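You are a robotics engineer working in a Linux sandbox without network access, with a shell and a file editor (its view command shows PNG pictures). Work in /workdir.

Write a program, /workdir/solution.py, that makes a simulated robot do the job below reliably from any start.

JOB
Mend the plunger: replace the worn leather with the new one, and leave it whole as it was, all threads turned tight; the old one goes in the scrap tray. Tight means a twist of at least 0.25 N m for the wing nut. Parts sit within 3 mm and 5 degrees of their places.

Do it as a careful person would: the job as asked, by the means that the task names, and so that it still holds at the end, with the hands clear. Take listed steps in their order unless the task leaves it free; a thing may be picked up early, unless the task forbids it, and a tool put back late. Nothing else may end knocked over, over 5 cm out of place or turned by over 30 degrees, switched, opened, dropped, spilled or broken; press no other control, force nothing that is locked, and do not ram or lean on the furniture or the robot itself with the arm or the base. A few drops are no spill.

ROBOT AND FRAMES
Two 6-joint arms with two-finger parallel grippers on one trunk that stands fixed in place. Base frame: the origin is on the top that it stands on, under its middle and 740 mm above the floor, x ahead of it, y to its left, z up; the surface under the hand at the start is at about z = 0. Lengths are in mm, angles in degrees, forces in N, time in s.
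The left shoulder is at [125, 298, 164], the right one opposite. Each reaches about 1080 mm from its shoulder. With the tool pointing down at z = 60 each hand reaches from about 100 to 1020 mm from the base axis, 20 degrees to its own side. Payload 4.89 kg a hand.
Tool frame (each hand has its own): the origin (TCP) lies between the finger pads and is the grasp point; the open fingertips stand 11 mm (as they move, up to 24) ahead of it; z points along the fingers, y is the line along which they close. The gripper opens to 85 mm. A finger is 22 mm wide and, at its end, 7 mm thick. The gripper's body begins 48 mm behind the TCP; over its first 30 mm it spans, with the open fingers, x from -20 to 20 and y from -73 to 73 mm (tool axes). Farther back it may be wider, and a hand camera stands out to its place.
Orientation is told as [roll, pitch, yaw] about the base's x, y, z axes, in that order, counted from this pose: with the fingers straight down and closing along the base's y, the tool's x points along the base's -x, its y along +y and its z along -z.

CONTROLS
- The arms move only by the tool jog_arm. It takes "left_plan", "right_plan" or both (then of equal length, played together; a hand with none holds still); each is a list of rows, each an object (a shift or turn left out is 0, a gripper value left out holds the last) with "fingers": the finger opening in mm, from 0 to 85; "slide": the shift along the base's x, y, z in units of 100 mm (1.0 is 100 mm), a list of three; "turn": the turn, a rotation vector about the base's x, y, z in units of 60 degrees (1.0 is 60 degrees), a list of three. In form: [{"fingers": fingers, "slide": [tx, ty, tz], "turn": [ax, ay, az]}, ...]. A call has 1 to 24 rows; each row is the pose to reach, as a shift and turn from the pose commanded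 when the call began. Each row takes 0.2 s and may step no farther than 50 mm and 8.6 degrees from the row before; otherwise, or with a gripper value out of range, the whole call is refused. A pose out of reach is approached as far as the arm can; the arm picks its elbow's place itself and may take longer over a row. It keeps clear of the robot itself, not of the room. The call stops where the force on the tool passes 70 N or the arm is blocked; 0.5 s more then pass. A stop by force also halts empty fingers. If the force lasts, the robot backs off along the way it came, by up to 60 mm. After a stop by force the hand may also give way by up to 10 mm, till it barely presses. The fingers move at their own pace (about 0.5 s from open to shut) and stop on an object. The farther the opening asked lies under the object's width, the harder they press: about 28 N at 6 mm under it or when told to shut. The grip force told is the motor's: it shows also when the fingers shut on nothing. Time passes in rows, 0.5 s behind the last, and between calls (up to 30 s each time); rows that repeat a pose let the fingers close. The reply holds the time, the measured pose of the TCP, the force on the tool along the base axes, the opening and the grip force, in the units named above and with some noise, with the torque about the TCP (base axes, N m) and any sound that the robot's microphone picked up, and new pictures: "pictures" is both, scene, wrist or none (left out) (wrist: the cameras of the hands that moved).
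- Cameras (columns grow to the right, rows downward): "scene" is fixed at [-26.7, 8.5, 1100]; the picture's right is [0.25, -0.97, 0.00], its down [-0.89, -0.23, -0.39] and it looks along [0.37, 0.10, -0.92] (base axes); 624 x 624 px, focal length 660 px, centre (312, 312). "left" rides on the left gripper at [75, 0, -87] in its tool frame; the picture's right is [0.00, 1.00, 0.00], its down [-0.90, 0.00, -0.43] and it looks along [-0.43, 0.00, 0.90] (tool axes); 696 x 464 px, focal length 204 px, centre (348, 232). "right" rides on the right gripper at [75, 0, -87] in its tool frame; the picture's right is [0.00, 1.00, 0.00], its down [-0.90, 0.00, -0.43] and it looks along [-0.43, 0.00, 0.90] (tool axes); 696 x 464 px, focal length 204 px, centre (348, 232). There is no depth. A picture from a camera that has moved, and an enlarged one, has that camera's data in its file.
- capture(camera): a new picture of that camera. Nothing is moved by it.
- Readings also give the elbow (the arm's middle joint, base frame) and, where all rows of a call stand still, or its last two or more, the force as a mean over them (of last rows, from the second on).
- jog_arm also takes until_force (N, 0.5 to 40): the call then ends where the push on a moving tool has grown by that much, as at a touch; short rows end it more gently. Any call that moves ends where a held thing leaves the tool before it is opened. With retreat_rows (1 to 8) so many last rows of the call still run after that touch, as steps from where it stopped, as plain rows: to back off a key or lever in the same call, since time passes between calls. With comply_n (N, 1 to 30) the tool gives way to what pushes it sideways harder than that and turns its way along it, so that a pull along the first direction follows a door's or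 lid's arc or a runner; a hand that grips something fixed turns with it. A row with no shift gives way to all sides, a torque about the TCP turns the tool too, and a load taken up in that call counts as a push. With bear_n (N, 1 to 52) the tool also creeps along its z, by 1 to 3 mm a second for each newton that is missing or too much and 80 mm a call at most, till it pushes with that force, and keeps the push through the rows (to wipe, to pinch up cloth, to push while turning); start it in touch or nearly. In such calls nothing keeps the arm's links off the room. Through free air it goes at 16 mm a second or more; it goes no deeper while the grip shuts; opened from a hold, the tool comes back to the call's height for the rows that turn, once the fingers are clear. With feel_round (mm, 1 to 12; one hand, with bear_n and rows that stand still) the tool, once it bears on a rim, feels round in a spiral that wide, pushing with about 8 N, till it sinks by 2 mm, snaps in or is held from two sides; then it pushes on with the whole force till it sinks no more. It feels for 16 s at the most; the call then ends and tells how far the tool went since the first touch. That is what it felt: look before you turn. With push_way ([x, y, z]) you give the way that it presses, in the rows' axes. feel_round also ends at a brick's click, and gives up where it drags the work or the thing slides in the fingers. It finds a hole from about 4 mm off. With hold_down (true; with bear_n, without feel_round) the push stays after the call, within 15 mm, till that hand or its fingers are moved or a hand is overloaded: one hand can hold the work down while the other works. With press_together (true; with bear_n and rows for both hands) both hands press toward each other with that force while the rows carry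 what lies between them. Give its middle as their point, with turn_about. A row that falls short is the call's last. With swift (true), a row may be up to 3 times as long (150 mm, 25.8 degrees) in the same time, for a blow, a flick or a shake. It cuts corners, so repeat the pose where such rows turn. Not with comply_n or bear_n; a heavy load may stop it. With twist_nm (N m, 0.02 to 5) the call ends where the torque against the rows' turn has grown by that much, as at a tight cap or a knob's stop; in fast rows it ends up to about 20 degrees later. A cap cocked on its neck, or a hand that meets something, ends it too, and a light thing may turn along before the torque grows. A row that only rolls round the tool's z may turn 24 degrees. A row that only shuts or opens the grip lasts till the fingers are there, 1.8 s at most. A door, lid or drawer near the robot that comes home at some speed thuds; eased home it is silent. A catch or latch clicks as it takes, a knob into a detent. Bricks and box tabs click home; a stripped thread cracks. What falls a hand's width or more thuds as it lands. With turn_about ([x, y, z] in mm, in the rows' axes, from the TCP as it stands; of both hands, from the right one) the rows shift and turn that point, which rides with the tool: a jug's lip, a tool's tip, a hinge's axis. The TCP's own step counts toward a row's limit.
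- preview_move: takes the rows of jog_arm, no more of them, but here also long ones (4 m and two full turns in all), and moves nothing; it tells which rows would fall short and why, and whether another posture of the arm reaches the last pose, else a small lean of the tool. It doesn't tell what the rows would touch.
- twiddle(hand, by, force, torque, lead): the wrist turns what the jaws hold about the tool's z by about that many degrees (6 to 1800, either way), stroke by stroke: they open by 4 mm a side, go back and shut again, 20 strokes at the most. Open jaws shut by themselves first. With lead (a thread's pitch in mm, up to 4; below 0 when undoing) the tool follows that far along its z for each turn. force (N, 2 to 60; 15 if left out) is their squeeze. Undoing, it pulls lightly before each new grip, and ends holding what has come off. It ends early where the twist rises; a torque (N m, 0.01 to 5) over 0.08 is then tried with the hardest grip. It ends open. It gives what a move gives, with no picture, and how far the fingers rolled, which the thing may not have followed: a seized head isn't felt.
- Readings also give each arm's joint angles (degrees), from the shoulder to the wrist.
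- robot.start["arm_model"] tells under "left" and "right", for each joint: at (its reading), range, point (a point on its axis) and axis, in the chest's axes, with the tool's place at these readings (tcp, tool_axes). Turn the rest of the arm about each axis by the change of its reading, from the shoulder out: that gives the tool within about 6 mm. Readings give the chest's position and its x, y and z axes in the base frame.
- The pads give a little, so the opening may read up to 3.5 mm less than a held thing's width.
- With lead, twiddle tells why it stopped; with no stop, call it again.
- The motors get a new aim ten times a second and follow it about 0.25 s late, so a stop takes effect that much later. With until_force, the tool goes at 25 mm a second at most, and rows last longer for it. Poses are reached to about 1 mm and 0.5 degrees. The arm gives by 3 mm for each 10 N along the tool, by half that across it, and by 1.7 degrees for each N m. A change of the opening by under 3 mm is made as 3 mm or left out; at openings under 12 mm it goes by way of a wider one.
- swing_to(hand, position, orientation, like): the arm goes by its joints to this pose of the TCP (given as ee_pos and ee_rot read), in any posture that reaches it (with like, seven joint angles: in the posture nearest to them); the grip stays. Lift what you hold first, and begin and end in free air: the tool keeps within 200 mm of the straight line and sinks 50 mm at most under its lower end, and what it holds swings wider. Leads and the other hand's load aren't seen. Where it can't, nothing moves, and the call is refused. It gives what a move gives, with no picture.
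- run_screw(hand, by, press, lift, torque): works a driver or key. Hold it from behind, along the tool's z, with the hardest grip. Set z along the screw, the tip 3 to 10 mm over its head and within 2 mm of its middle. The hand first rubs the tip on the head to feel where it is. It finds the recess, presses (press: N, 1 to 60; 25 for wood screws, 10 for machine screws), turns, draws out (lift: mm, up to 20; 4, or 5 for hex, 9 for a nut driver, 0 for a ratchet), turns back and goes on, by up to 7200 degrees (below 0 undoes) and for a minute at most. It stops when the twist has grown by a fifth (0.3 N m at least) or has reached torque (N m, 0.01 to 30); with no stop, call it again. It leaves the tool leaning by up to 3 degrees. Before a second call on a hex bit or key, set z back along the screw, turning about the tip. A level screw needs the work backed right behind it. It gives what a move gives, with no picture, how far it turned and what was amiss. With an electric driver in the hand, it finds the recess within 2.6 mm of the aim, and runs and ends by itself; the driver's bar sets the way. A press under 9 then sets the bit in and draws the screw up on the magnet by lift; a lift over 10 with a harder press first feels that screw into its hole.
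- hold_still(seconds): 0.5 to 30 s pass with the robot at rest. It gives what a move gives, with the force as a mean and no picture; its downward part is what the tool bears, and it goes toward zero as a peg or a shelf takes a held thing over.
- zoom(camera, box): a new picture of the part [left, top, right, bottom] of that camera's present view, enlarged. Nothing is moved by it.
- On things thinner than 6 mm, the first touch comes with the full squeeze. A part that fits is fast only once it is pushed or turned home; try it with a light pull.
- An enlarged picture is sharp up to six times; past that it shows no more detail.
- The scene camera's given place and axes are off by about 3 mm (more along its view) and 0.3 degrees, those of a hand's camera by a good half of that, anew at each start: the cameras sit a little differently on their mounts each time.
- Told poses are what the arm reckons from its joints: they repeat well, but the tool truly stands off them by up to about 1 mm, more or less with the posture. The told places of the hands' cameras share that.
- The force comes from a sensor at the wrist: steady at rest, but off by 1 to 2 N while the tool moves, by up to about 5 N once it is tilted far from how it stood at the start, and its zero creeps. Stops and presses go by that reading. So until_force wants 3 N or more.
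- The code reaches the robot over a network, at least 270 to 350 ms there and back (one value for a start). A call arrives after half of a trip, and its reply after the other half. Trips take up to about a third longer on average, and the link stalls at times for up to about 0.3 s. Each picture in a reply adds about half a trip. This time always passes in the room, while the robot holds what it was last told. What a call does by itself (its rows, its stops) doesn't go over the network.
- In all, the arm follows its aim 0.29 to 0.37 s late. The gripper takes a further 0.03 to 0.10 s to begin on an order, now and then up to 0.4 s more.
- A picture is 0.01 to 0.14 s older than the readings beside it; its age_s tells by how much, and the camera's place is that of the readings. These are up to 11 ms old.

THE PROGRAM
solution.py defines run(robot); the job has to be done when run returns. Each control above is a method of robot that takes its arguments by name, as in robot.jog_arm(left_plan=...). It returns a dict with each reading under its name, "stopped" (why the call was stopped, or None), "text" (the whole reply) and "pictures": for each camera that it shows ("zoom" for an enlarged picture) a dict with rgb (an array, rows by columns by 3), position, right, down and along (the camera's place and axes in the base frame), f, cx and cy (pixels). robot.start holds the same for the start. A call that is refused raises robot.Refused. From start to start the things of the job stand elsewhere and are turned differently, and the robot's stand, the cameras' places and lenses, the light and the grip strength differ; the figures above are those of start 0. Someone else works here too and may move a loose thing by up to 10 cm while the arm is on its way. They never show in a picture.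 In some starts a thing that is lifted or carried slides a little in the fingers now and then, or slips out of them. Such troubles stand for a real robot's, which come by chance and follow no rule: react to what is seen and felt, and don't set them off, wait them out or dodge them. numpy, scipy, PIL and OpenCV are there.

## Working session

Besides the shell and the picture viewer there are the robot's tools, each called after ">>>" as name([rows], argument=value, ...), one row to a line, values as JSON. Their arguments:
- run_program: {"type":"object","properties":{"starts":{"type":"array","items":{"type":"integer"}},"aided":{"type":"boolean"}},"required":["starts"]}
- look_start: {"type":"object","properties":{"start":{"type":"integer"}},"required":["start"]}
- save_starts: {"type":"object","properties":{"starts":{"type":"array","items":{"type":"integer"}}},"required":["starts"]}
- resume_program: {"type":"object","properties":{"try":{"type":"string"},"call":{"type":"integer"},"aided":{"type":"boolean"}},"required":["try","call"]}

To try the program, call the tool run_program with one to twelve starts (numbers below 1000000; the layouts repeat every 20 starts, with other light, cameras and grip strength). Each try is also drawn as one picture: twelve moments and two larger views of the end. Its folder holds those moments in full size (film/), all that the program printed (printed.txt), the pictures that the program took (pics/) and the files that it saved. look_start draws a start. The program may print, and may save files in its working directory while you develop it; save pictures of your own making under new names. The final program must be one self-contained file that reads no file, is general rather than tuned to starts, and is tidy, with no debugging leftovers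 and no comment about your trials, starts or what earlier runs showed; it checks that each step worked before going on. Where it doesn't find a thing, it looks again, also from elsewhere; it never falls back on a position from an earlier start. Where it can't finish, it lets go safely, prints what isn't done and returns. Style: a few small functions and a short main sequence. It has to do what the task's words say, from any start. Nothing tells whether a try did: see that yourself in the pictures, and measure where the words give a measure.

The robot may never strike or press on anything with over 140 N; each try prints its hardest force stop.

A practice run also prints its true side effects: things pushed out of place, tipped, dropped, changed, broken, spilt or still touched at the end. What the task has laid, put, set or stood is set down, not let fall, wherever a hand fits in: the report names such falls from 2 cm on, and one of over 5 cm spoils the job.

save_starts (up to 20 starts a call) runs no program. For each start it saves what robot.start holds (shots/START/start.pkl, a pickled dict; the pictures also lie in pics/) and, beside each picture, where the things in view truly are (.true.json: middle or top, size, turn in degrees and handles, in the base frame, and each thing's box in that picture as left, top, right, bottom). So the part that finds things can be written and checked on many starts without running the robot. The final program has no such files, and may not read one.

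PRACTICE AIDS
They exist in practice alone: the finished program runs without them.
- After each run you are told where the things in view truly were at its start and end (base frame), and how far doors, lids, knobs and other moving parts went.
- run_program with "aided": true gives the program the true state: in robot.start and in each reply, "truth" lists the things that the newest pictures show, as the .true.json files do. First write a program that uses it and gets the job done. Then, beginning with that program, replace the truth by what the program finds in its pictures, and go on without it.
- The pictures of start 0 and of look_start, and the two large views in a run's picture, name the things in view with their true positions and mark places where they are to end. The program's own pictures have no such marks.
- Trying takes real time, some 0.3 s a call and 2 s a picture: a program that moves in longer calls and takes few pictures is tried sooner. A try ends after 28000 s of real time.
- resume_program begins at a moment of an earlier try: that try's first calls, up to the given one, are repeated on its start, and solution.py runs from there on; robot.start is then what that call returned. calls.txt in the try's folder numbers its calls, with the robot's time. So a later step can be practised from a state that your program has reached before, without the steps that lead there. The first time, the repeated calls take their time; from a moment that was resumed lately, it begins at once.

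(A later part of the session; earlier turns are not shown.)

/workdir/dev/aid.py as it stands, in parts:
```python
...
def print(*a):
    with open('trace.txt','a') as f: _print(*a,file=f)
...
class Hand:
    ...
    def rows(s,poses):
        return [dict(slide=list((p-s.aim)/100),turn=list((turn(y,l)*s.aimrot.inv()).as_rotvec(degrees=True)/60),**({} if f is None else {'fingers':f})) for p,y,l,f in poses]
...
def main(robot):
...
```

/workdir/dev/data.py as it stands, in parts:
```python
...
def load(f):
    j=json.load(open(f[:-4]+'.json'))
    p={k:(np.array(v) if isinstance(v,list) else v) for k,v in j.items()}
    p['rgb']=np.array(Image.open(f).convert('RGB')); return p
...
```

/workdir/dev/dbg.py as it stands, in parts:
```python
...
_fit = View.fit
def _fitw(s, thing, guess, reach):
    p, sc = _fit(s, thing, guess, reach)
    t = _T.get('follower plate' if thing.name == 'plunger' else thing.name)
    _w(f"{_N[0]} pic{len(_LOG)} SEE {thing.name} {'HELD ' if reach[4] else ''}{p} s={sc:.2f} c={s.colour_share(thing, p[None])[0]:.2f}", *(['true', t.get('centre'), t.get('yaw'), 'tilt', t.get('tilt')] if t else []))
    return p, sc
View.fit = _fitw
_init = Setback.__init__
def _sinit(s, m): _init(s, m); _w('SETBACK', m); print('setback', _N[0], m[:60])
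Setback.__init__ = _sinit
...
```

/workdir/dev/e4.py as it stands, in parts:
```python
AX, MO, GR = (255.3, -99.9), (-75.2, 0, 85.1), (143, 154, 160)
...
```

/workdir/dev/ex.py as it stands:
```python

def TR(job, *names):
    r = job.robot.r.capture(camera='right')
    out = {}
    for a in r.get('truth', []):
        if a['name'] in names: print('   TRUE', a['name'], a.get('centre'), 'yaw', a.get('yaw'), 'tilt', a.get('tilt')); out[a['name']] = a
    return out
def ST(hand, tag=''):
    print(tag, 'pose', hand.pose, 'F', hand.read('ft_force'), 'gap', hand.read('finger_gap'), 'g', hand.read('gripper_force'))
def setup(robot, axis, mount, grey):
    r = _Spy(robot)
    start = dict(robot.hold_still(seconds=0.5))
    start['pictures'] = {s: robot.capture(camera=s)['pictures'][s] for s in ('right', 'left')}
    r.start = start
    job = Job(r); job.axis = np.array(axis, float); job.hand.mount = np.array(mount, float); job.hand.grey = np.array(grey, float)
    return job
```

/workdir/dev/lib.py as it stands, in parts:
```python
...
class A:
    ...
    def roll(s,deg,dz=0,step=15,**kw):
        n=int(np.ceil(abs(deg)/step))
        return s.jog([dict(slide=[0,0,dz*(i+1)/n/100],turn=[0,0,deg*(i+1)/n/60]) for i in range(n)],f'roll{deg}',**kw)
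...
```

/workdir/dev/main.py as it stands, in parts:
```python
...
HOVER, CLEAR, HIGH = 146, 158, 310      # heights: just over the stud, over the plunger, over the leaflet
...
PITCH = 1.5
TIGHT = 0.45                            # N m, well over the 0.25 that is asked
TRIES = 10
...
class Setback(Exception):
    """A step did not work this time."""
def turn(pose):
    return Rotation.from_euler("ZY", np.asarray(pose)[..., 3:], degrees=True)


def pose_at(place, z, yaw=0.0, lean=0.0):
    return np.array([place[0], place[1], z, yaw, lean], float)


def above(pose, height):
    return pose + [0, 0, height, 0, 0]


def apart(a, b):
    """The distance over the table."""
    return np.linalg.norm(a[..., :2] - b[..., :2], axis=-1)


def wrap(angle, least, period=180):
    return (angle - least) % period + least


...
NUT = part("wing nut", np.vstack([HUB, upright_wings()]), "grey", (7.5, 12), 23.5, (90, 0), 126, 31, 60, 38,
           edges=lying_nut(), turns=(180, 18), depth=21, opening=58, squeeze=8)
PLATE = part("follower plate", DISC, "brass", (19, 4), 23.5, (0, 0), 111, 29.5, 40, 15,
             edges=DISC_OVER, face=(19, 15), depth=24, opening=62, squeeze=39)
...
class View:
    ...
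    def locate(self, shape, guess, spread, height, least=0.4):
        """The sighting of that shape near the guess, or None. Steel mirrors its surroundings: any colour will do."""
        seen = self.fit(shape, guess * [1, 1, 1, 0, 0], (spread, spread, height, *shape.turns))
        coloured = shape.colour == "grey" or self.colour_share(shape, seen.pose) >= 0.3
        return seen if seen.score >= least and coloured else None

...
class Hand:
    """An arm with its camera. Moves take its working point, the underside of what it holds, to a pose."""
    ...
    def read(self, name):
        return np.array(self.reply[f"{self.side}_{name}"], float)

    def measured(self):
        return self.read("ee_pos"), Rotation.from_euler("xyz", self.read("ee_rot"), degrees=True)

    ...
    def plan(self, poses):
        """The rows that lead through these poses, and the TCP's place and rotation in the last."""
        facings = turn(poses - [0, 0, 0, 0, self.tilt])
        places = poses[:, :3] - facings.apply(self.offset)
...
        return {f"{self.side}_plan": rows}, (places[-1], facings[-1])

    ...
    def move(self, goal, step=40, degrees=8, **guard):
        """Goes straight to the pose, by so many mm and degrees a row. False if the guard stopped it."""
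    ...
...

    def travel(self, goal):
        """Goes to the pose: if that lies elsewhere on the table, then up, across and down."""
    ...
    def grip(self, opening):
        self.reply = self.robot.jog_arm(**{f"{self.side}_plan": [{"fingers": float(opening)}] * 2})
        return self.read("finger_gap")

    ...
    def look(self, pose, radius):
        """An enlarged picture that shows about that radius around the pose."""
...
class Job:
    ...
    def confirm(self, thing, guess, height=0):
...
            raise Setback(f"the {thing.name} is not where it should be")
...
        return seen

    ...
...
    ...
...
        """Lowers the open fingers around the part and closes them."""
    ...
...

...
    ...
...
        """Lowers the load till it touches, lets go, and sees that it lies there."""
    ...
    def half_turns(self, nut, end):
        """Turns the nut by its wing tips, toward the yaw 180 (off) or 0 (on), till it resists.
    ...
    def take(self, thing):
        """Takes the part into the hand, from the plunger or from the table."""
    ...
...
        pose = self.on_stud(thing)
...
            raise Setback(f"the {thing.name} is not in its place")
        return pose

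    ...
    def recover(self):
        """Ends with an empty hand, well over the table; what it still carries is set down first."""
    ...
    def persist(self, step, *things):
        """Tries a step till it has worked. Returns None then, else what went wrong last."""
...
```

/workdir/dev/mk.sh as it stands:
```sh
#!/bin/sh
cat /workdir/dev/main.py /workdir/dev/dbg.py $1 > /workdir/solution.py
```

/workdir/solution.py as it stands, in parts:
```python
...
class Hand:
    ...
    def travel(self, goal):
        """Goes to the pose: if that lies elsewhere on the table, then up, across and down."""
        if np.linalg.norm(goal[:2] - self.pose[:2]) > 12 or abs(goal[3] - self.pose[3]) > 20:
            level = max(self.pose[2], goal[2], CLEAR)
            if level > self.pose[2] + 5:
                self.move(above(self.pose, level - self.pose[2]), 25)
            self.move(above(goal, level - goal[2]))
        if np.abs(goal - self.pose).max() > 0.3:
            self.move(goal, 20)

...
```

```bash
        self.load = None
        self.camera, self.grey = robot.start["pictures"][side], None
        self.mount = self.facing.inv().apply(self.camera["position"] - self.place)
        self.camera_axes = self.facing.inv().apply([self.camera[key] for key in ("right", "down", "along")])

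    def read(self, name):
        return np.array(self.reply[f"{self.side}_{name}"], float)

    def measured(self):
        return self.read("ee_pos"), Rotation.from_euler("xyz", self.read("ee_rot"), degrees=True)

    @property
    def pose(self):
        yaw, lean, _ = self.facing.as_euler("ZYX", degrees=True)
        return np.array([*self.place + self.facing.apply(self.offset), wrap(yaw, -145, 360), lean + self.tilt])

    def prepare(self, thing, lean=0.0):
        """Sets the working point to where the thing's underside will be in a grip with this lean."""
        pads = thing.depth - 14 + 0.1 * abs(lean)
        self.offset, self.tilt = -14 * UP - turn([0, 0, 0, 0, lean]).inv().apply(pads * UP), -lean

    def plan(self, poses):
        """The rows that lead through these poses, and the TCP's place and rotation in the last."""
        facings = turn(poses - [0, 0, 0, 0, self.tilt])
        places = poses[:, :3] - facings.apply(self.offset)
        slides, turns = (places - self.place) / 100, (facings * self.facing.inv()).as_rotvec(degrees=True) / 60
        rows = [{"slide": slide, "turn": twist} for slide, twist in zip(slides.tolist(), turns.tolist())]
        return {f"{self.side}_plan": rows}, (places[-1], facings[-1])

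    def reaches(self, pose):
        rows, _ = self.plan(np.array([above(pose, CLEAR), pose]))
        return "every row is in reach" in self.robot.preview_move(**rows)["text"]

    def jog(self, poses, **guard):
        """Runs through the poses and keeps track of the commanded pose. False if the guard stopped it."""
        rows, (place, facing) = self.plan(poses)
        self.reply = self.robot.jog_arm(**rows, **guard)
        stopped = self.reply["stopped"] or ""
        short = "out of reach" in self.reply["text"]
        if "row's line" in stopped:
            way = place - self.place
            place = self.place + way * (way @ (self.read("ee_pos") - self.place)) / (way @ way)
        elif stopped or short or "bear_n" in guard:
            place, facing = self.measured()
        self.place, self.facing = place, facing
        if "left the tool" in stopped:
            raise Setback("a part slipped out of the fingers")
        if stopped and not guard or short and np.linalg.norm(self.pose - poses[-1]) > 8:
            raise Setback(f"the {self.side} arm did not get where it was sent")
        return not stopped

    def move(self, goal, step=40, degrees=8, **guard):
        """Goes straight to the pose, by so many mm and degrees a row. False if the guard stopped it."""
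        way = goal - self.pose
        count = int(np.ceil(max(np.linalg.norm(way[:3]) / step, np.linalg.norm(way[3:]) / degrees, 1)))
        path = np.vstack([np.linspace(self.pose, goal, count + 1)[1:], goal])
        if not all(self.jog(poses, **guard) for poses in np.array_split(path, (len(path) + 23) // 24)):
            return False
        place, facing = self.measured()
        astray = max(np.linalg.norm(place - self.place), np.degrees((facing * self.facing.inv()).magnitude()))
        if not guard and 0.9 < astray < 8 and np.linalg.norm(self.read("ft_force")) < 3:
            self.place, self.facing = place, facing
            self.jog(np.array([goal, goal]))
        return True

    def feel_to(self, z):
        """Goes straight up or down to that height, slowly enough to stop at whatever is in the way."""
        if not self.move(above(self.pose, z - self.pose[2]), 5, until_force=12):
            raise Setback("something is in the way of the hand")

    def travel(self, goal):
        """Goes to the pose: if that lies elsewhere on the table, then up, across and down."""
        if apart(goal, self.pose) > 12 or abs(goal[3] - self.pose[3]) > 20:
            level = max(self.pose[2], goal[2], CLEAR)
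            if level > self.pose[2] + 5:
                self.move(above(self.pose, level - self.pose[2]), 25)
            plumb = max(abs(self.tilt), abs(self.pose[4]), abs(goal[4])) < 0.5
            self.move(above(goal, level - goal[2]), 40, 20 if plumb else 8)
        if np.abs(goal - self.pose).max() > 0.3:
            self.move(goal, 20)

    def grip(self, opening):
        self.reply = self.robot.jog_arm(**{f"{self.side}_plan": [{"fingers": float(opening)}] * 2})
        return self.read("finger_gap")

    def let_go(self, opening):
        self.grip(opening)
        self.load, self.offset, self.tilt = None, -30 * UP, 0.0

    def holds(self):
        return self.load is not None and self.read("gripper_force") > 2

    def look(self, pose, radius):
        """An enlarged picture that shows about that radius around the pose."""
        place, facing = self.measured()
        ray = self.camera_axes @ (facing.inv().apply(pose[:3] + 10 * UP - place) - self.mount)
        scale, size = self.camera["f"] / max(ray[2], 1), np.array(self.camera["rgb"].shape[1::-1])
        half = np.round(np.clip(2 * scale * radius / size[1], 1 / 6, 1) * size / 2)
        middle = np.clip(np.round(size / 2 + scale * ray[:2]), half, size - half)
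        box = [int(edge) for edge in (*middle - half, *middle + half)]
        picture = self.robot.zoom(camera=self.side, box=box)["pictures"]["zoom"]
        if self.grey is None:
            self.grey = np.median(picture["rgb"].reshape(-1, 3), axis=0)
        return View(picture, place + facing.apply(self.mount), self.grey)

    def inspect(self, thing, guess, height=0):
        """The sighting of a thing that lies near the guess, upright or fallen, or None."""
        view = self.look(guess, 1.7 * thing.radius + 8)
        sightings = [view.locate(shape, guess, 0.2 * thing.radius + 7, height) for shape in (thing, thing.fallen) if shape]
        return max(filter(None, sightings), key=lambda seen: seen.score, default=None)

    def check_load(self):
        """Sees how the load sits in the fingers, and sets the working point by it."""
        thing = self.load
        squash = min(1.0, (self.read("finger_gap") + 0.5) / 58) if thing is NEW else 1.0
        shape = thing._replace(edges=thing.edges * [1, squash, 1])
        seen = self.look(self.pose, 48).fit(shape, self.pose, (7, 1, 7, 0, 18))
        if seen.score < 0.3 or not self.holds():
            raise Setback(f"the {thing.name} is not in the fingers as it should be")
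        place, facing = self.measured()
        self.offset = facing.inv().apply(seen.pose[:3] - place)
        askew = seen.pose[4] - self.pose[4]
        self.tilt += askew if abs(askew) > 3 else 0


# ------------------------------------------------------------------ the job

class Job:
    def __init__(self, robot):
        self.robot, self.hand = robot, Hand(robot, "right")
        self.axis = None        # of the plunger
        self.last_seen = {}
        self.grips_tried = Counter()

    # Finding

    def vantage(self, place):
        """Takes the camera high over the place, as near as the arm easily gets."""
        self.hand.travel(pose_at(np.clip(place[:2] + [75, 0], (240, -200), (430, 240)), HIGH))

    def find(self, thing, z=0):
        """Searches the table for the thing, from where it was last seen outward; two viewpoints must agree."""
        last = self.last_seen.get(thing.name, TILES[0])[:2]
        tiles = [last, *sorted(TILES[apart(TILES, last) > 30], key=lambda tile: apart(tile, last))]
        for aside, tile in product(((0, -50), (60, 90)), tiles):
            self.vantage(tile + aside)
            view = self.hand.look(pose_at(tile, z), 190)
            for shape in filter(None, (thing, thing.fallen)):
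                for guess in view.candidates(shape, pose_at(tile, z)):
                    if seen := self.hand.inspect(thing, guess):
                        self.vantage(seen.pose)
                        with suppress(Setback):
                            return self.confirm(thing, seen.pose)
        raise Setback(f"the {thing.name} is nowhere to be seen")

    def confirm(self, thing, guess, height=0):
        seen = self.hand.inspect(thing, guess, height)
        if not seen:
            raise Setback(f"the {thing.name} is not where it should be")
        self.last_seen[thing.name] = seen.pose
        return seen

    def on_stud(self, thing):
        """The part's pose on the plunger, or None if it isn't there."""
        self.hand.travel(pose_at(self.axis, CLEAR))
        guess = pose_at(self.axis, thing.seat + 5)
        seen = self.hand.look(guess, 48).locate(thing, guess, 0 if thing is NUT else 1, 7, least=0.33)
        return seen and seen.pose

    def in_tray(self):
        return apart(self.find(WORN, TRAY_FLOOR).pose, self.find(TRAY).pose) < 40

    def free_spot(self, wishes, radius=42):
        """A place near one of the wished ones that is bare, within reach and clear of the plunger."""
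        for wish in wishes:
            wish = pose_at(wish, 0)
            self.vantage(wish)
            spots = wish + grid((90, 40, 0, 0, 0), (5, 5, 1, 1, 1))
            spots = spots[np.abs(spots[:, 1] - self.axis[1]) >= 115]
            room = self.hand.look(wish, 128 + radius).room(spots[:, :3])
            best = np.argmax(np.minimum(room, radius + 10) - 0.05 * apart(spots, wish))
            if room[best] >= radius and self.hand.reaches(spots[best]):
                return spots[best]
        raise Setback("there is no free place on the table")

    # Taking up and setting down

    def choose_grip(self, shape, pose):
        """Prepares a grip for a part on the table that has room, is in reach and is new; returns its yaw."""
        yaws = np.arange(-90, 151, 30)
        if shape.turns[0]:
            yaws = np.arange(wrap(pose[3], -110, 180 if shape is NUT else 90), 151, 180 if shape is NUT else 90)
        ways = np.array(list(product(yaws, (0, 15, 25, 35))), float)
        facings = turn(np.pad(ways, ((0, 0), (3, 0))))
        view = self.hand.look(pose, 120)
        fingers = [pose[:3] + facings.apply([0, side * (shape.opening / 2 + 14), 0]) for side in (-1, 1)]
        room = np.minimum(*map(view.room, fingers))
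        clearance = apart(HAND_BULK @ facings.inv().as_matrix() + pose[:3], self.axis).min(1)
        keys = [(shape.name, round(yaw / 30), lean) for yaw, lean in ways]
        cost = (np.maximum(10 - room, 0) + np.maximum(42 - clearance, 0) + np.abs(ways) @ [1 / 60, 1 / 3]
                + [3 * self.grips_tried[key] for key in keys])
        for best in np.argsort(cost):
            yaw, lean = ways[best]
            self.hand.prepare(shape, lean)
            if self.hand.reaches(pose_at(pose, 0, yaw)):
                self.grips_tried[keys[best]] += 1
                return yaw
        raise Setback(f"the {shape.name} is out of reach")

    def grasp(self, shape, pose):
        """Lowers the open fingers around the part and closes them."""
        hand = self.hand
        hand.grip(shape.opening)
        hand.travel(above(pose, 32))
        if not hand.move(pose, 4, until_force=10) and hand.pose[2] > pose[2] + 11:
            raise Setback(f"something is in the way of the fingers at the {shape.name}")
        hand.grip(shape.squeeze)

    def lift(self, shape, z):
        self.hand.load = shape
        self.hand.feel_to(z)
        if not self.hand.holds():
            raise Setback(f"the {shape.name} is not in the fingers")

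    def fetch(self, thing, seen):
        """Lifts a part from the table, as it lies."""
        hand = self.hand
        hand.grip(seen.shape.opening)
        yaw = self.choose_grip(seen.shape, seen.pose)
        hand.travel(pose_at(seen.pose, CLEAR, yaw))
        hand.feel_to(40)
        shape, pose, _ = self.confirm(seen.shape._replace(fallen=None), pose_at(seen.pose, 4), 7)
        if shape.turns[0]:
            yaw += wrap(pose[3] - yaw, -45, 90)
        self.grasp(seen.shape, pose_at(pose, pose[2] if pose[2] > 2.5 else 0, yaw))
        self.lift(seen.shape, 64)

    def set_down(self, thing, spot):
        """Lowers the load till it touches, lets go, and sees that it lies there."""
        hand = self.hand
        hand.travel(above(spot, 36))
        hand.move(above(spot, -14), 2, until_force=3)
        if hand.pose[2] > spot[2] + 5:
            raise Setback(f"something is in the way under the {thing.name}")
        hand.let_go(hand.load.opening)
        hand.move(above(spot, 60), 15)
        return self.confirm(thing, spot)

    def stand_up(self, thing, seen):
        """Takes a fallen part to where the hand can lean far over, and there turns it back onto its underside."""
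        hand = self.hand
        if apart(seen.pose, WORKROOM).min() > 100:
            spot = self.free_spot(WORKROOM, 75)
            self.fetch(thing, seen)
            hand.travel(pose_at(self.axis + [0, -100], CLEAR, hand.pose[3]))
            seen = self.set_down(thing, pose_at(spot, 0, -35))
        if seen.shape is thing:
            return
        hand.prepare(seen.shape, 0 if thing is NUT else -35)
        self.grasp(seen.shape, pose_at(seen.pose, 0, wrap(seen.pose[3] - 90, -140, 360) if thing is NUT else 90))
        hand.offset, hand.tilt = -14 * UP, 0.0
        self.lift(seen.shape, 45)
        for yaw, lean in ((hand.pose[3], 0), (-90, 0), (-90, 68)):
            hand.move(pose_at(seen.pose, 45, yaw, lean))
        hand.move(above(hand.pose, -37), 2, until_force=3)
        if thing is not NUT:        # a round part rolls on in the fingers as its rim is drawn over the table
            hand.move(hand.pose - [0, 25, 0, 0, 0], 1.2, bear_n=8, push_way=[0, 0, -1])
        hand.let_go(seen.shape.opening)
        hand.move(above(hand.pose, 50), 10)
        hand.move(hand.pose * [1, 1, 1, 1, 0])

    def pick_up(self, thing):
        """Finds a part on the table and lifts it, upright if it is to go on the plunger."""
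        for _ in range(3):
            seen = self.find(thing)
            if seen.shape is thing or thing is WORN:
                return self.fetch(thing, seen)
            self.stand_up(thing, seen)
        raise Setback(f"the {thing.name} has fallen over")

    # Work at the plunger

    def half_turns(self, nut, end):
        """Turns the nut by its wing tips, toward the yaw 180 (off) or 0 (on), till it resists.

        Yields after each stroke, with the nut still in the grip.
        """
        hand = self.hand
        hand.prepare(NUT)
        hand.grip(NUT.opening)
        z, yaw = nut[2], wrap(nut[3], 0)
        hand.move(pose_at(self.axis, CLEAR, yaw))
        for _ in range(18):
            hand.move(pose_at(self.axis, z, yaw), 10, 20)
            z += PITCH * (end - yaw) / 360
            gripped = hand.grip(NUT.squeeze) >= 44
            if not gripped or not hand.move(pose_at(self.axis, z + (end > 0), end), degrees=10, twist_nm=0.13):
                break
            yield
            hand.grip(NUT.opening)
            yaw = 180 - end
        hand.let_go(NUT.opening)

    def grip_hub(self, nut, least_yaw):
        """Grips the nut across its hub, so that the fingers' edges can bear on the wings."""
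        hand = self.hand
        hand.grip(NUT.opening)
        yaw = wrap(nut[3] + 90, least_yaw)
        hand.move(pose_at(self.axis, CLEAR, yaw))
        hand.move(pose_at(self.axis, nut[2] - 2, yaw), 10)
        hand.grip(8)

    def unscrew(self, nut):
        """Loosens the nut and turns it off, till a light pull lifts it."""
        hand = self.hand
        self.grip_hub(nut, -80)
        hand.move(hand.pose + [0, 0, 0.3, 90, 0])
        hand.let_go(NUT.opening)
        hand.move(above(hand.pose, 34), 15)
        for _ in self.half_turns(self.confirm(NUT._replace(fallen=None), nut, 3).pose, 180):
            if hand.move(above(hand.pose, 7), 1, until_force=5):
                return
        raise Setback("the wing nut did not come off")

    def free_plate(self):
        """Raises the gripped plate a little; if the leather clings to it, twists it loose on the plunger."""
        hand, seated = self.hand, self.hand.pose
        guess = pose_at(self.axis, WORN.seat + 4)
        for press in (5, 8, 12, 12):
            hand.move(above(seated, 9), 3)
            if hand.look(guess, 48).fit(WORN, guess, (0, 0, 7, 0, 0)).pose[2] < guess[2]:
                return
            hand.move(seated, 3)
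            for twist in (0, 15, -15, 0):
                hand.move(seated + [0, 0, -press, twist, 0], 2, 4)
        raise Setback("the leather clings to the follower plate")

    def take(self, thing):
        """Takes the part into the hand, from the plunger or from the table."""
        pose = self.on_stud(thing)
        if pose is None:
            return self.pick_up(thing)
        self.last_seen[thing.name] = pose
        if thing is NUT:
            self.unscrew(pose)
        else:
            self.hand.prepare(thing)
            self.grasp(thing, pose)
        if thing is PLATE:
            self.free_plate()
        self.lift(thing, CLEAR)

    def lower_onto_stud(self, yaw, force):
        hand = self.hand
        hand.travel(pose_at(self.axis, CLEAR, yaw))
        for _ in range(2):
            hand.check_load()
            hand.move(pose_at(self.axis, HOVER, yaw), 10)
        hand.move(pose_at(self.axis, hand.load.seat - 5, yaw), 1.5, until_force=force)

    def catch_thread(self):
        """Gives the nut half a turn under a light push; True if it then holds against a pull."""
        hand = self.hand
        hand.move(pose_at(self.axis, hand.pose[2], hand.pose[3] - 168), bear_n=5, push_way=[0, 0, -1])
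        resting = hand.pose
        if hand.move(above(resting, 8), 1, until_force=9):
            return False
        hand.move(resting)
        return True

    # The steps

    def clear_left_arm(self):
        left = Hand(self.robot, "left")
        for pose in PARKING_PATH:
            left.move(np.array(pose, float))

    def survey(self):
        """Finds the plunger's axis; two opposite views of it also tell how the camera sits on its mount."""
        hand = self.hand
        hand.grip(NUT.opening)
        guess, seen = self.find(PLUNGER, PLUNGER.seat).pose, []
        for yaw in (180, 0):
            hand.travel(pose_at(guess, CLEAR, yaw))
            seen.append(self.confirm(PLUNGER, guess, 5).pose)
        middle = np.mean(seen, axis=0)
        self.axis = middle[:2]
        hand.mount += [*self.axis - seen[1][:2], PLUNGER.seat - middle[2]]

    def lay_aside(self, thing):
        spot = self.free_spot(self.axis + BESIDE)
        if self.on_stud(thing) is None:
            self.find(thing)
        else:
            self.take(thing)
            self.set_down(thing, spot)

    def scrap(self):
        tray = self.find(TRAY).pose
        if self.on_stud(WORN) is not None or not self.in_tray():
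            self.take(WORN)
            self.hand.travel(pose_at(tray[:2] + [30, 0], 70))
            self.set_down(WORN, pose_at(self.confirm(TRAY, tray).pose, TRAY_FLOOR))

    def put_on(self, thing):
        """Puts the part on the plunger: a leather or the plate down on its seat, the nut into the thread."""
        hand = self.hand
        pose = self.on_stud(thing)
        if pose is not None and (thing is NUT or pose[2] < thing.seat + 2):
            return
        self.take(thing)
        for force in (4, 6, 9):
            self.lower_onto_stud(180 if thing is NUT else hand.pose[3], force)
            if self.catch_thread() if thing is NUT else hand.pose[2] < thing.seat + 3:
                break
        else:
            raise Setback(f"the {thing.name} does not go onto the stud")
        hand.let_go(thing.opening)
        pose = self.on_stud(thing)
        if pose is None or thing is not NUT and pose[2] > thing.seat + 2:
            raise Setback(f"the {thing.name} does not sit on the plunger")

    def run_down(self):
        """Turns the nut down the thread till it meets the plate."""
        self.put_on(NUT)
        before = self.seated(NUT, 12)
        for _ in self.half_turns(before, 0):
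            pass
        after = self.seated(NUT, 12)
        if after[2] > NUT.seat + 1.5:
            if after[2] > before[2] - 0.5:
                self.take(NUT)
            raise Setback("the wing nut did not run down the thread")

    def seated(self, thing, within=2.5):
        """The pose of a part that has to be on the plunger, within so many mm of its seat."""
        pose = self.on_stud(thing)
        if pose is None or abs(pose[2] - thing.seat) > within:
            raise Setback(f"the {thing.name} is not in its place")
        return pose

    def tighten(self):
        """Turns the nut on by small steps, till the wrist feels the twist twice running."""
        hand = self.hand
        self.grip_hub(self.seated(NUT), 15)
        hand.move(hand.pose - [0, 0, 0, 70, 0], degrees=2.5, twist_nm=0.2)
        before = 0
        while hand.pose[3] > -100:
            twist = hand.read("torque")[2]
            if min(before, twist) >= TIGHT:
                hand.move(hand.pose + [0, 0, 0, 2, 0])
                return hand.let_go(NUT.opening)
            hand.move(hand.pose - [0, 0, 0, np.clip(6 * (TIGHT - twist), 0.5, 2), 0])
            before = twist
        raise Setback("the wing nut did not come tight")

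    def check_work(self):
        for thing in (NEW, PLATE, NUT):
            self.seated(thing)
        if not self.in_tray():
            self.scrap()

    def recover(self):
        """Ends with an empty hand, well over the table; what it still carries is set down first."""
        hand = self.hand
        with suppress(Setback, self.robot.Refused):
            if hand.holds():
                self.set_down(hand.load, self.free_spot(self.axis + BESIDE))
        with suppress(Setback, self.robot.Refused):
            if hand.holds():
                hand.move(above(hand.pose, -8 - hand.pose[2]), 4, until_force=3)
            hand.let_go(min(hand.read("finger_gap") + 14, 85))
            hand.feel_to(max(CLEAR, hand.pose[2]))

    def persist(self, step, *things):
        """Tries a step till it has worked. Returns None then, else what went wrong last."""
        for _ in range(TRIES):
            try:
                step(*things)
                return None
            except (Setback, self.robot.Refused) as setback:
                trouble = setback
                self.recover()
        return trouble


def run(robot):
    job = Job(robot)
    steps = [("clear the left arm away", job.clear_left_arm),
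             ("find the plunger", job.survey),
             ("take off the wing nut", job.lay_aside, NUT),
             ("take off the follower plate", job.lay_aside, PLATE),
             ("put the worn leather in the scrap tray", job.scrap),
             ("put on the new leather", job.put_on, NEW),
             ("put on the follower plate", job.put_on, PLATE),
             ("screw on the wing nut", job.run_down),
             ("turn the wing nut tight", job.tighten),
             ("check the work", job.check_work)]
    for done, (_, *step) in enumerate(steps):
        trouble = job.persist(*step)
        if trouble:
            print(f"Stopped, as {trouble}. Not done: " + "; ".join(what for what, *_ in steps[done:]) + ".")
            return
    print("The plunger is mended.")
E
cat > dev/t7.py <<'E'
import sys,time; sys.path.insert(0,'/workdir/dev')
from shots import *
from main import *
from multiprocessing import Pool
np.set_printoptions(precision=0,suppress=True)
TH={t.name:t for t in (NUT,PLATE,WORN,NEW)}
def f(s):
    th=TH[s['name']]; t=s['truth'].get(s['name'])
    if t is None or t['centre'][2]>40: return
    v=View(s['picture'],s['eye'],s['grey']); c=np.array(t['centre'],float); t0=time.time()
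    if s['tag'] in('far','above'):
        g=pose_at(c+[3,-2,0],0); o=[]
        for sh in (th,th.fallen):
            r=v.fit(sh,g,(0.2*th.radius+7,)*2+(0,*sh.turns)); o.append(f"{r.score:.2f} d={apart(r.pose,c):.0f} {r.pose[3:] if th is NUT else ''} c={v.colour_share(sh,r.pose):.1f}")
        return f"{s['start']} {s['name'][:5]} {s['tag']:5} tilt {t.get('tilt'):3} yaw {t['yaw']:4.0f} | "+' | '.join(o)+f" {time.time()-t0:.0f}s"
    if s['tag']=='wide':
        return f"{s['start']} {s['name'][:5]} wide  tilt {t.get('tilt'):3} "+' | '.join(str([round(apart(p,c)) for p in v.candidates(sh,s['target'])]) for sh in (th,th.fallen))+f" {time.time()-t0:.0f}s"
with Pool(4) as p:
    for r in p.map(f,S):
        if r: print(r)
E
nproc; OMP_NUM_THREADS=1 python3 dev/t7.py
```

```text
2
41 wing  wide  tilt  97 [172, 7, 24] | [4, 214, 208] 5s
41 wing  far   tilt  97 yaw   58 | 0.23 d=7 [96.  0.] c=0.9 | 0.67 d=4 [-122.   11.] c=1.0 3s
41 wing  above tilt  97 yaw   58 | 0.25 d=5 [14.  0.] c=1.0 | 0.68 d=4 [-122.   16.] c=1.0 2s
41 follo wide  tilt 139 [0] | [9] 0s
41 follo far   tilt 139 yaw   73 | 0.21 d=1  c=0.6 | 0.30 d=9  c=0.6 0s
41 follo above tilt 139 yaw   73 | 0.22 d=8  c=0.7 | 0.33 d=8  c=0.7 0s
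41 worn  wide  tilt 180 [6, 131, 285] | [3, 131, 286] 0s
41 worn  far   tilt 180 yaw   65 | 0.54 d=6  c=1.0 | 0.97 d=1  c=1.0 0s
41 worn  above tilt 180 yaw   65 | 0.45 d=2  c=1.0 | 1.04 d=1  c=1.0 0s
43 new l wide  tilt   0 [3] | [3] 0s
43 new l far   tilt   0 yaw   21 | 1.04 d=1  c=1.0 | 0.42 d=4  c=0.7 0s
43 new l above tilt   0 yaw   21 | 1.10 d=1  c=1.0 | 0.44 d=1  c=1.0 0s
44 wing  wide  tilt 120 [149, 12, 20] | [7, 200, 120] 5s
44 wing  far   tilt 120 yaw    3 | 0.23 d=14 [-95.   0.] c=1.0 | 0.39 d=5 [20.  3.] c=0.8 2s
44 wing  above tilt 120 yaw    3 | 0.26 d=16 [-91.   0.] c=1.0 | 0.56 d=2 [7. 4.] c=1.0 1s
45 wing  wide  tilt  93 [75, 5, 77] | [5, 126, 135] 4s
45 wing  far   tilt  93 yaw -168 | 0.20 d=6 [42.  0.] c=1.0 | 0.71 d=4 [-168.  -16.] c=0.9 2s
45 wing  above tilt  93 yaw -168 | 0.25 d=6 [46.  0.] c=1.0 | 0.72 d=5 [192. -17.] c=0.9 2s
45 follo wide  tilt 180 [2] | [1] 0s
45 follo far   tilt 180 yaw  -40 | 0.33 d=0  c=1.0 | 0.99 d=0  c=1.0 0s
45 follo above tilt 180 yaw  -40 | 0.41 d=1  c=1.0 | 1.10 d=1  c=1.0 0s
45 worn  wide  tilt   0 [0, 118, 126] | [118, 3, 101] 0s
45 worn  far   tilt   0 yaw  -92 | 0.96 d=0  c=1.0 | 0.38 d=4  c=0.9 0s
45 worn  above tilt   0 yaw  -92 | 0.70 d=1  c=1.0 | 0.33 d=1  c=1.0 0s
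46 follo wide  tilt  10 [2] | [2] 0s
46 follo far   tilt  10 yaw  -34 | 0.60 d=2  c=1.0 | 0.52 d=2  c=0.8 0s
46 follo above tilt  10 yaw  -34 | 0.72 d=1  c=1.0 | 0.66 d=1  c=1.0 0s
46 new l wide  tilt   0 [1] | [4] 0s
46 new l far   tilt   0 yaw -120 | 1.03 d=1  c=1.0 | 0.54 d=4  c=0.7 0s
46 new l above tilt   0 yaw -120 | 1.05 d=1  c=1.0 | 0.49 d=1  c=1.0 0s
47 wing  wide  tilt  97 [6, 91, 120] | [5, 135, 31] 4s
47 wing  far   tilt  97 yaw  117 | 0.20 d=15 [40.  0.] c=1.0 | 0.74 d=6 [117. -15.] c=0.7 1s
47 wing  above tilt  97 yaw  117 | 0.22 d=15 [28.  0.] c=1.0 | 0.73 d=5 [117. -16.] c=0.7 2s
48 wing  wide  tilt  14 [71, 2, 134] | [112, 15, 243] 4s
48 wing  far   tilt  14 yaw   42 | 0.43 d=1 [-46.   0.] c=1.0 | 0.37 d=9 [ -5. -24.] c=0.8 1s
48 wing  above tilt  14 yaw   42 | 0.67 d=1 [-45.   0.] c=1.0 | 0.35 d=9 [ -2. -11.] c=0.9 1s
48 follo wide  tilt  17 [1] | [1] 0s
48 follo far   tilt  17 yaw  -61 | 0.45 d=1  c=1.0 | 0.34 d=4  c=0.6 0s
48 follo above tilt  17 yaw  -61 | 0.59 d=3  c=1.0 | 0.48 d=3  c=0.8 0s
49 wing  wide  tilt  97 [173, 15, 236] | [186, 9, 32] 3s
49 wing  far   tilt  97 yaw   39 | 0.27 d=13 [17.  0.] c=0.8 | 0.64 d=5 [38. 14.] c=0.5 1s
49 wing  above tilt  97 yaw   39 | 0.26 d=5 [7. 0.] c=1.0 | 0.66 d=6 [39. 12.] c=0.4 1s
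49 follo wide  tilt 180 [] | [] 0s
49 follo far   tilt 180 yaw  144 | 0.33 d=0  c=0.8 | 1.04 d=0  c=1.0 0s
49 follo above tilt 180 yaw  144 | 0.41 d=0  c=1.0 | 1.12 d=1  c=1.0 0s
50 follo wide  tilt 180 [1] | [1] 0s
50 follo far   tilt 180 yaw -118 | 0.38 d=1  c=1.0 | 1.08 d=1  c=1.0 0s
50 follo above tilt 180 yaw -118 | 0.44 d=1  c=1.0 | 1.09 d=1  c=1.0 0s
51 wing  wide  tilt   0 [1, 85, 34] | [123, 133, 120] 5s
51 wing  far   tilt   0 yaw   10 | 0.68 d=1 [-80.   0.] c=1.0 | 0.29 d=8 [ 24. -13.] c=0.8 1s
51 wing  above tilt   0 yaw   10 | 0.81 d=1 [-80.   0.] c=1.0 | 0.31 d=6 [10. -0.] c=0.8 1s
51 follo wide  tilt   0 [2] | [2] 0s
51 follo far   tilt   0 yaw -118 | 0.99 d=1  c=1.0 | 0.59 d=1  c=0.9 0s
51 follo above tilt   0 yaw -118 | 1.01 d=1  c=1.0 | 0.77 d=1  c=1.0 0s
51 new l wide  tilt   0 [3] | [3] 0s
51 new l far   tilt   0 yaw  -37 | 1.03 d=2  c=1.0 | 0.55 d=3  c=0.8 0s
51 new l above tilt   0 yaw  -37 | 1.01 d=1  c=1.0 | 0.68 d=2  c=1.0 0s
```

```bash
cd /workdir; python3 - <<'E'
import re
p='dev/main.py'; s=open(p).read()
def rep(a,b):
    global s
    assert s.count(a)==1,(s.count(a),a); s=s.replace(a,b)
rep('''        """The sighting of a thing that lies near the guess, upright or fallen, or None."""
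        view = self.look(guess, 1.7 * thing.radius + 8)
        sightings = [view.locate(shape, guess, 0.2 * thing.radius + 7, height) for shape in (thing, thing.fallen) if shape]
        return max(filter(None, sightings), key=lambda seen: seen.score, default=None)
''','''        """The sighting of a thing near the guess, or None. It counts as fallen only if that fits much better."""
        view, spread = self.look(guess, 1.7 * thing.radius + 8), 0.2 * thing.radius + 7
        sightings = [view.locate(shape, guess, spread, height) for shape in (thing, thing.fallen) if shape]
        return max(filter(None, sightings), key=lambda s: s.score * (1 if s.shape is thing else 0.75), default=None)
''')
rep('''    def fetch(self, thing, seen):
        """Lifts a part from the table, as it lies."""
        hand = self.hand
        hand.grip(seen.shape.opening)
        yaw = self.choose_grip(seen.shape, seen.pose)
        hand.travel(pose_at(seen.pose, CLEAR, yaw))
        hand.feel_to(40)
        shape, pose, _ = self.confirm(seen.shape._replace(fallen=None), pose_at(seen.pose, 4), 7)
        if shape.turns[0]:
            yaw += wrap(pose[3] - yaw, -45, 90)
        self.grasp(seen.shape, pose_at(pose, pose[2] if pose[2] > 2.5 else 0, yaw))
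        self.lift(seen.shape, 64)
''','''    def fetch(self, shape, guess):
        """Lifts a part from the table as it lies, after a last look from close by."""
        hand = self.hand
        hand.grip(shape.opening)
        yaw = self.choose_grip(shape, guess)
        hand.travel(pose_at(guess, CLEAR, yaw))
        hand.feel_to(40)
        seen, pose, _ = self.confirm(shape, pose_at(guess, 4), 7)
        if seen is not shape:
            raise Setback(f"the {shape.name} has fallen over")
        if shape.turns[0]:
            yaw += wrap(pose[3] - yaw, -45, 90)
        self.grasp(shape, pose_at(pose, pose[2] if pose[2] > 2.5 else 0, yaw))
        self.lift(shape, 64)
''')
rep("            self.fetch(thing, seen)\n            hand.travel","            self.fetch(seen.shape, seen.pose)\n            hand.travel")
rep("return self.fetch(thing, seen)","return self.fetch(seen.shape, seen.pose)")
rep('''        hand.move(above(hand.pose, 34), 15)
        for _ in self.half_turns(self.confirm(NUT._replace(fallen=None), nut, 3).pose, 180):''','''        for _ in self.half_turns(self.seated(NUT, 12), 180):''')
open(p,'w').write(s)
p='dev/dbg.py'; s=open(p).read()
rep("    p, sc = _fit(s, thing, guess, reach)\n","    R = _fit(s, thing, guess, reach); _, p, sc = R\n")
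rep("{'HELD ' if reach[4] else ''}","{'HELD ' if reach[4] and not reach[3] else ''}{'(fallen) ' if thing.seat and thing.depth and not thing.fallen else ''}")
rep("    return p, sc\n","    return R\n")
open(p,'w').write(s)
E
sh dev/mk.sh; python3 -c "import solution"; awk 'length>120' dev/main.py; wc -l dev/main.py
```

```text
745 dev/main.py
```

>>> run_program(starts=[40,42], aided=true)

```text
start 40: the program ran to its end; ended at 124 s after 98 calls; force stops 0; side effects: none; picture: runs/031_start40/film.png
truly, at the start (base frame, mm): new leather middle [378.0, -57.0, 9.0], turned -79.0 degrees; follower plate middle [255.0, 50.0, 119.0], turned -90.0 degrees; wing nut middle [255.0, 50.0, 138.0], turned -90.0 degrees; worn leather middle [255.0, 50.0, 103.0], turned -90.0 degrees; scrap top [235.0, 290.0, 4.0], turned -90.0 degrees; leaflet middle [591.0, -67.0, 133.0], turned -85.0 degrees; scrap tray middle [235.0, 290.0, 14.0], turned -90.0 degrees
truly, at the end (base frame, mm): new leather middle [378.0, -57.0, 9.0], turned -79.0 degrees; follower plate middle [255.0, 50.0, 119.0], turned -90.0 degrees; wing nut middle [255.0, 50.0, 138.0], turned -90.0 degrees; worn leather middle [255.0, 50.0, 103.0], turned -90.0 degrees; scrap top [235.0, 290.0, 4.0], turned -90.0 degrees; leaflet middle [591.0, -67.0, 133.0], turned -85.0 degrees; scrap tray middle [235.0, 290.0, 14.0], turned -90.0 degrees
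REFUSED row 1 steps farther than a row can; nothing moved
REFUSED row 1 steps farther than a row can; nothing moved
REFUSED row 1 steps farther than a row can; nothing moved
REFUSED row 1 steps farther than a row can; nothing moved
REFUSED row 1 steps farther than a row can; nothing moved
REFUSED row 1 steps farther than a row can; nothing moved
REFUSED row 1 steps farther than a row can; nothing moved
REFUSED row 1 steps farther than a row can; nothing moved
REFUSED row 1 steps farther than a row can; nothing moved
REFUSED row 1 steps farther than a row can; nothing moved
Stopped, as row 1 steps farther than a row can; nothing moved. Not done: find the plunger; take off the wing nut; take off the follower plate; put the worn leather in the scrap tray; put on the new leather; put on the follower plate; screw on the wing nut; turn the wing nut tight; check the work.

start 42: the program ran to its end; ended at 107 s after 94 calls; force stops 0; side effects: none; picture: runs/031_start42/film.png
truly, at the start (base frame, mm): new leather middle [321.0, -55.0, 9.0], turned 50.0 degrees; follower plate middle [205.0, 0.0, 119.0], turned -90.0 degrees; wing nut middle [205.0, 0.0, 138.0], turned -90.0 degrees; worn leather middle [205.0, 0.0, 103.0], turned -90.0 degrees; scrap top [185.0, 240.0, 4.0], turned -90.0 degrees; leaflet middle [540.0, -28.0, 133.0], turned -77.0 degrees
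truly, at the end (base frame, mm): new leather middle [321.0, -55.0, 9.0], turned 50.0 degrees; follower plate middle [205.0, 0.0, 119.0], turned -90.0 degrees; wing nut middle [205.0, 0.0, 138.0], turned -90.0 degrees; worn leather middle [205.0, 0.0, 103.0], turned -90.0 degrees; scrap top [185.0, 240.0, 4.0], turned -90.0 degrees; leaflet middle [540.0, -28.0, 133.0], turned -77.0 degrees; scrap tray middle [185.0, 240.0, 14.0], turned -90.0 degrees
REFUSED row 1 steps farther than a row can; nothing moved
REFUSED row 1 steps farther than a row can; nothing moved
REFUSED row 1 steps farther than a row can; nothing moved
REFUSED row 1 steps farther than a row can; nothing moved
REFUSED row 1 steps farther than a row can; nothing moved
REFUSED row 1 steps farther than a row can; nothing moved
REFUSED row 1 steps farther than a row can; nothing moved
REFUSED row 1 steps farther than a row can; nothing moved
REFUSED row 1 steps farther than a row can; nothing moved
REFUSED row 1 steps farther than a row can; nothing moved
Stopped, as row 1 steps farther than a row can; nothing moved. Not done: find the plunger; take off the wing nut; take off the follower plate; put the worn leather in the scrap tray; put on the new leather; put on the follower plate; screw on the wing nut; turn the wing nut tight; check the work.
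```

```bash
cd /workdir; cat > dev/rep.py <<'E'
class F:
    def __init__(s,p): s.p=p; s.s=open(p).read()
    def __call__(s,a,b):
        assert s.s.count(a)==1,(s.s.count(a),a); s.s=s.s.replace(a,b); open(s.p,'w').write(s.s)
rep=F('/workdir/dev/main.py')
E
python3 - <<'E'
import sys; sys.path.insert(0,'dev')
from rep import *
rep('''            plumb = max(abs(self.tilt), abs(self.pose[4]), abs(goal[4])) < 0.5
            self.move(above(goal, level - goal[2]), 40, 20 if plumb else 8)
''','''            self.move(above(goal, level - goal[2]))
''')
rep('''    def travel(self, goal):''','''    def roll(self, yaw):
        """Turns on the spot, which an upright hand may do faster."""
        self.move(pose_at(self.pose, self.pose[2], yaw), degrees=8 if self.tilt or abs(self.pose[4]) > 0.5 else 20)

    def travel(self, goal):''')
rep('''            self.take(thing)
            self.set_down(thing, spot)''','''            self.take(thing)
            self.hand.roll(0)
            self.set_down(thing, spot)''')
rep('''        hand.travel(pose_at(self.axis, CLEAR, yaw))
        for _ in range(2):''','''        hand.travel(pose_at(self.axis, CLEAR, hand.pose[3]))
        hand.roll(yaw)
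        for _ in range(2):''')
E
sh dev/mk.sh; python3 -c "import solution"
```

```text
(no output)
```

>>> run_program(starts=[40,42], aided=true)

```text
start 40: the program ran to its end; ended at 884 s after 404 calls; force stops 0; side effects: none; picture: runs/032_start40/film.png
truly, at the start (base frame, mm): new leather middle [378.0, -57.0, 9.0], turned -79.0 degrees; follower plate middle [255.0, 50.0, 119.0], turned -90.0 degrees; wing nut middle [255.0, 50.0, 138.0], turned -90.0 degrees; worn leather middle [255.0, 50.0, 103.0], turned -90.0 degrees; scrap top [235.0, 290.0, 4.0], turned -90.0 degrees; leaflet middle [591.0, -67.0, 133.0], turned -85.0 degrees; scrap tray middle [235.0, 290.0, 14.0], turned -90.0 degrees
truly, at the end (base frame, mm): new leather middle [255.0, 50.0, 103.0], turned -79.0 degrees; follower plate middle [255.0, 51.0, 119.0], turned -90.0 degrees; wing nut middle [255.0, 50.0, 139.0], turned 65.0 degrees; worn leather middle [235.0, 293.0, 13.0], turned -99.0 degrees; scrap top [235.0, 290.0, 4.0], turned -90.0 degrees; scrap tray middle [235.0, 290.0, 14.0], turned -90.0 degrees
The plunger is mended.

start 42: the program ran to its end; ended at 776 s after 388 calls; force stops 0; side effects: none; picture: runs/032_start42/film.png
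truly, at the start (base frame, mm): new leather middle [321.0, -55.0, 9.0], turned 50.0 degrees; follower plate middle [205.0, 0.0, 119.0], turned -90.0 degrees; wing nut middle [205.0, 0.0, 138.0], turned -90.0 degrees; worn leather middle [205.0, 0.0, 103.0], turned -90.0 degrees; scrap top [185.0, 240.0, 4.0], turned -90.0 degrees; leaflet middle [540.0, -28.0, 133.0], turned -77.0 degrees
truly, at the end (base frame, mm): new leather middle [206.0, 0.0, 103.0], turned 50.0 degrees; follower plate middle [206.0, 0.0, 119.0], turned -85.0 degrees; wing nut middle [205.0, 0.0, 139.0], turned 59.0 degrees; worn leather middle [186.0, 243.0, 13.0], turned -90.0 degrees; scrap top [185.0, 240.0, 4.0], turned -90.0 degrees; scrap tray middle [185.0, 240.0, 14.0], turned -90.0 degrees
The plunger is mended.
```

```bash
cd /workdir; cat > dev/tq.sh <<'E'
#!/bin/sh
for r in "$@"; do echo -n "$r: "; awk '/STEP tighten/{f=1} /STEP check/{f=0} f' $r/trace.txt | grep -o 'Tz=[-0-9.]*' | sed 's/Tz=//; s/0\././' | tail -n +5 | tail -22 | tr '\n' ' '; echo; done
E
sh dev/tq.sh runs/032_*; grep -h "SEE wing" runs/032_start4[02]/trace.txt | tail -3
cat > dev/inj.py <<'E'

# fault injection: open the fingers in mid-carry
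_jog = Hand.jog; _INJ = dict(rng=None, left=None, done=Counter())
def _jogi(s, poses, **guard):
    if _INJ['rng'] is None: _INJ['rng'] = np.random.default_rng(int(abs(s.robot.start['right_ee_pos'][1]) * 10)); _INJ['left'] = int(_INJ['rng'].integers(3, 40))
    if s.load is not None and 'bear_n' not in guard and sum(_INJ['done'].values()) < MAXDROPS and (s.pose[2] > 60 or poses[-1][2] > 70) and not (apart(s.pose, _AX[0]) < 3 and apart(poses[-1], _AX[0]) < 3):
        if _INJ['left'] < len(poses):
            k = _INJ['left'] + 1
            rows, (place, facing) = s.plan(poses[:k]); key = f'{s.side}_plan'
            rows[key] += [dict(rows[key][-1], fingers=float(min(s.read('finger_gap') + 14, 85)))] * 2
            if len(rows[key]) <= 24:
                s.reply = s.robot.jog_arm(**rows); s.place, s.facing = s.measured()
                _INJ['done'][s.load.name] += 1; _INJ['left'] = int(_INJ['rng'].integers(3, 40))
                raise Setback(f'INJECTED {s.load.name[:5]} at {(s.pose[:3] - [*_AX[0], 0]).round()}')
        else: _INJ['left'] -= len(poses)
    return _jog(s, poses, **guard)
Hand.jog = _jogi; _AX = [None]; MAXDROPS = 3
_per2 = Job.persist
def _persist2(s, *a): _AX[0] = s.axis; return _per2(s, *a)
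Job.persist = _persist2
E
sed -i "s/print('setback', _N\[0\], m\[:60\])/print('setback', _N[0], m[:70])/" dev/dbg.py
cat > dev/e7.py <<'E'
def run(robot):
    job = setup(robot, AX, MO, GR); hand = job.hand
    hand.grip(60); hand.feel_to(158)
    for thing, at in THINGS:
        job.last_seen[thing.name] = np.array(at, float)
        print(thing.name, job.persist(job.pick_up, thing)); TR(job, thing.name)
        job.recover()
E
grep -h "^STEP" runs/029_start45/trace.txt runs/029_start49/trace.txt | tail -3; tail -3 runs/029_start45/calls.txt | cut -c1-100;  tail -1 runs/029_start49/calls.txt | cut -c1-100; python3 - <<'E'
import pickle
for s in (45,49,41):
    d=pickle.load(open(f'/workdir/runs/029_start{s}/shots.pkl','rb'))
    print(s,d[-1]['axis'],d[-1]['grey'],{x['name']:x['truth'][x['name']]['centre'] for x in d if x['tag']=='above'})
E
```

```text
runs/032_start40: .31 .13 .18 .25 .26 .33 .32 .32 .38 .39 .39 .33 .36 .31 .43 .53 .4 .42 .54 .47 .08 -.01 
runs/032_start42: .3 .33 .32 .39 .39 .37 .32 .35 .4 .36 .38 .3 .39 .3 .28 .42 .38 .44 .45 .45 .08 .0 
343 pic55 SEE wing nut [205.1   0.3 126.   -3.7   0. ] s=0.70 c=1.00 true [205.0, 0.0, 139.0] 86.0 tilt 0
344 pic56 SEE wing nut [205.1   0.3 126.   -3.7   0. ] s=0.72 c=1.00 true [205.0, 0.0, 139.0] 86.0 tilt 0
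377 pic59 SEE wing nut [205.1   0.3 126.2 -30.7   0. ] s=0.69 c=1.00 true [205.0, 0.0, 139.0] 59.0 tilt 0
STEP survey axis None mount [-76.9   0.2  87.2] grey None
STEP survey axis None mount [-74.8   1.1  87.2] grey None
224 443.1 s zoom
225 444.7 s jog_arm
226 445.1 s zoom
185 395.0 s zoom
45 [204.94432273 -99.69319091] [158. 163. 164.] {'wing nut': [279.0, -103.0, 10.0], 'follower plate': [314.0, -69.0, 8.0], 'worn leather': [226.0, 19.0, 9.0], 'new leather': [206.0, -100.0, 103.0]}
49 [254.877      -99.69289091] [149. 150. 149.] {'wing nut': [290.0, 73.0, 9.0], 'follower plate': [316.0, 227.0, 8.0], 'worn leather': [257.0, -87.0, 121.0]}
41 [305.05996364 -50.11607727] [130. 137. 138.] {'wing nut': [397.0, 96.0, 9.0], 'follower plate': [448.0, 73.0, 14.0], 'worn leather': [337.0, 80.0, 9.0], 'new leather': [305.0, -50.0, 103.0]}
```

```bash
cd /workdir; sed -i 's/^TIGHT = 0.45 /TIGHT = 0.5  /' dev/main.py; sed -i 's/job.hand.mount = np.array(mount, float); //' dev/ex.py; cat > dev/s.py <<'E'
AX, MO, GR = (204.9, -99.7), None, (158, 163, 164)
THINGS = [(PLATE, (300, -60)), (NUT, (260, -100))]
E
sh dev/mk.sh "dev/ex.py dev/s.py dev/e7.py"
```

```text
(no output)
```

>>> resume_program(try="runs/029_start45", call=226, aided=true)

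```text
start 45: the program ran to its end; ended at 1412 s after 537 calls; force stops 0; side effects: wp cup old was dropped, not set down; picture: runs/033_start45/film.png
truly, at the start (base frame, mm): new leather middle [135.0, -258.0, 9.0], turned -35.0 degrees; follower plate middle [205.0, -100.0, 119.0], turned -90.0 degrees; wing nut middle [205.0, -100.0, 138.0], turned -90.0 degrees; worn leather middle [205.0, -100.0, 103.0], turned -90.0 degrees; scrap top [185.0, 140.0, 4.0], turned -90.0 degrees; grease tin middle [640.0, -580.0, 25.0], turned -90.0 degrees; leaflet middle [504.0, -230.0, 133.0], turned -100.0 degrees; scrap tray middle [185.0, 140.0, 14.0], turned -90.0 degrees
truly, at the end (base frame, mm): new leather middle [206.0, -100.0, 103.0], turned -100.0 degrees; follower plate middle [381.0, -534.0, 8.0], turned -51.0 degrees; wing nut middle [338.0, -642.0, 8.0], turned 163.0 degrees; worn leather middle [226.0, 19.0, 9.0], turned -92.0 degrees; scrap top [185.0, 140.0, 4.0], turned -90.0 degrees; scrap tray middle [185.0, 140.0, 14.0], turned -90.0 degrees; leaflet middle [504.0, -230.0, 133.0], turned -100.0 degrees
setback 67 the follower plate is not where it should be
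follower plate None
   TRUE follower plate [402.0, -546.0, 71.0] yaw -45.0 tilt 0
setback 90 a part slipped out of the fingers
setback 123 something is in the way under the wing nut
setback 131 something is in the way under the wing nut
setback 164 the wing nut is not where it should be
setback 191 the wing nut is not where it should be
setback 201 the wing nut is not where it should be
setback 218 the wing nut is not where it should be
setback 243 the wing nut is not where it should be
setback 265 the wing nut is not where it should be
setback 288 the wing nut is not where it should be
setback 327 the wing nut is not where it should be
setback 354 the wing nut is not where it should be
setback 360 the wing nut is not where it should be
setback 503 the wing nut is nowhere to be seen
setback 527 the wing nut is not where it should be
wing nut the wing nut is not where it should be
   TRUE wing nut [338.0, -642.0, 8.0] yaw 163.0 tilt 120
```

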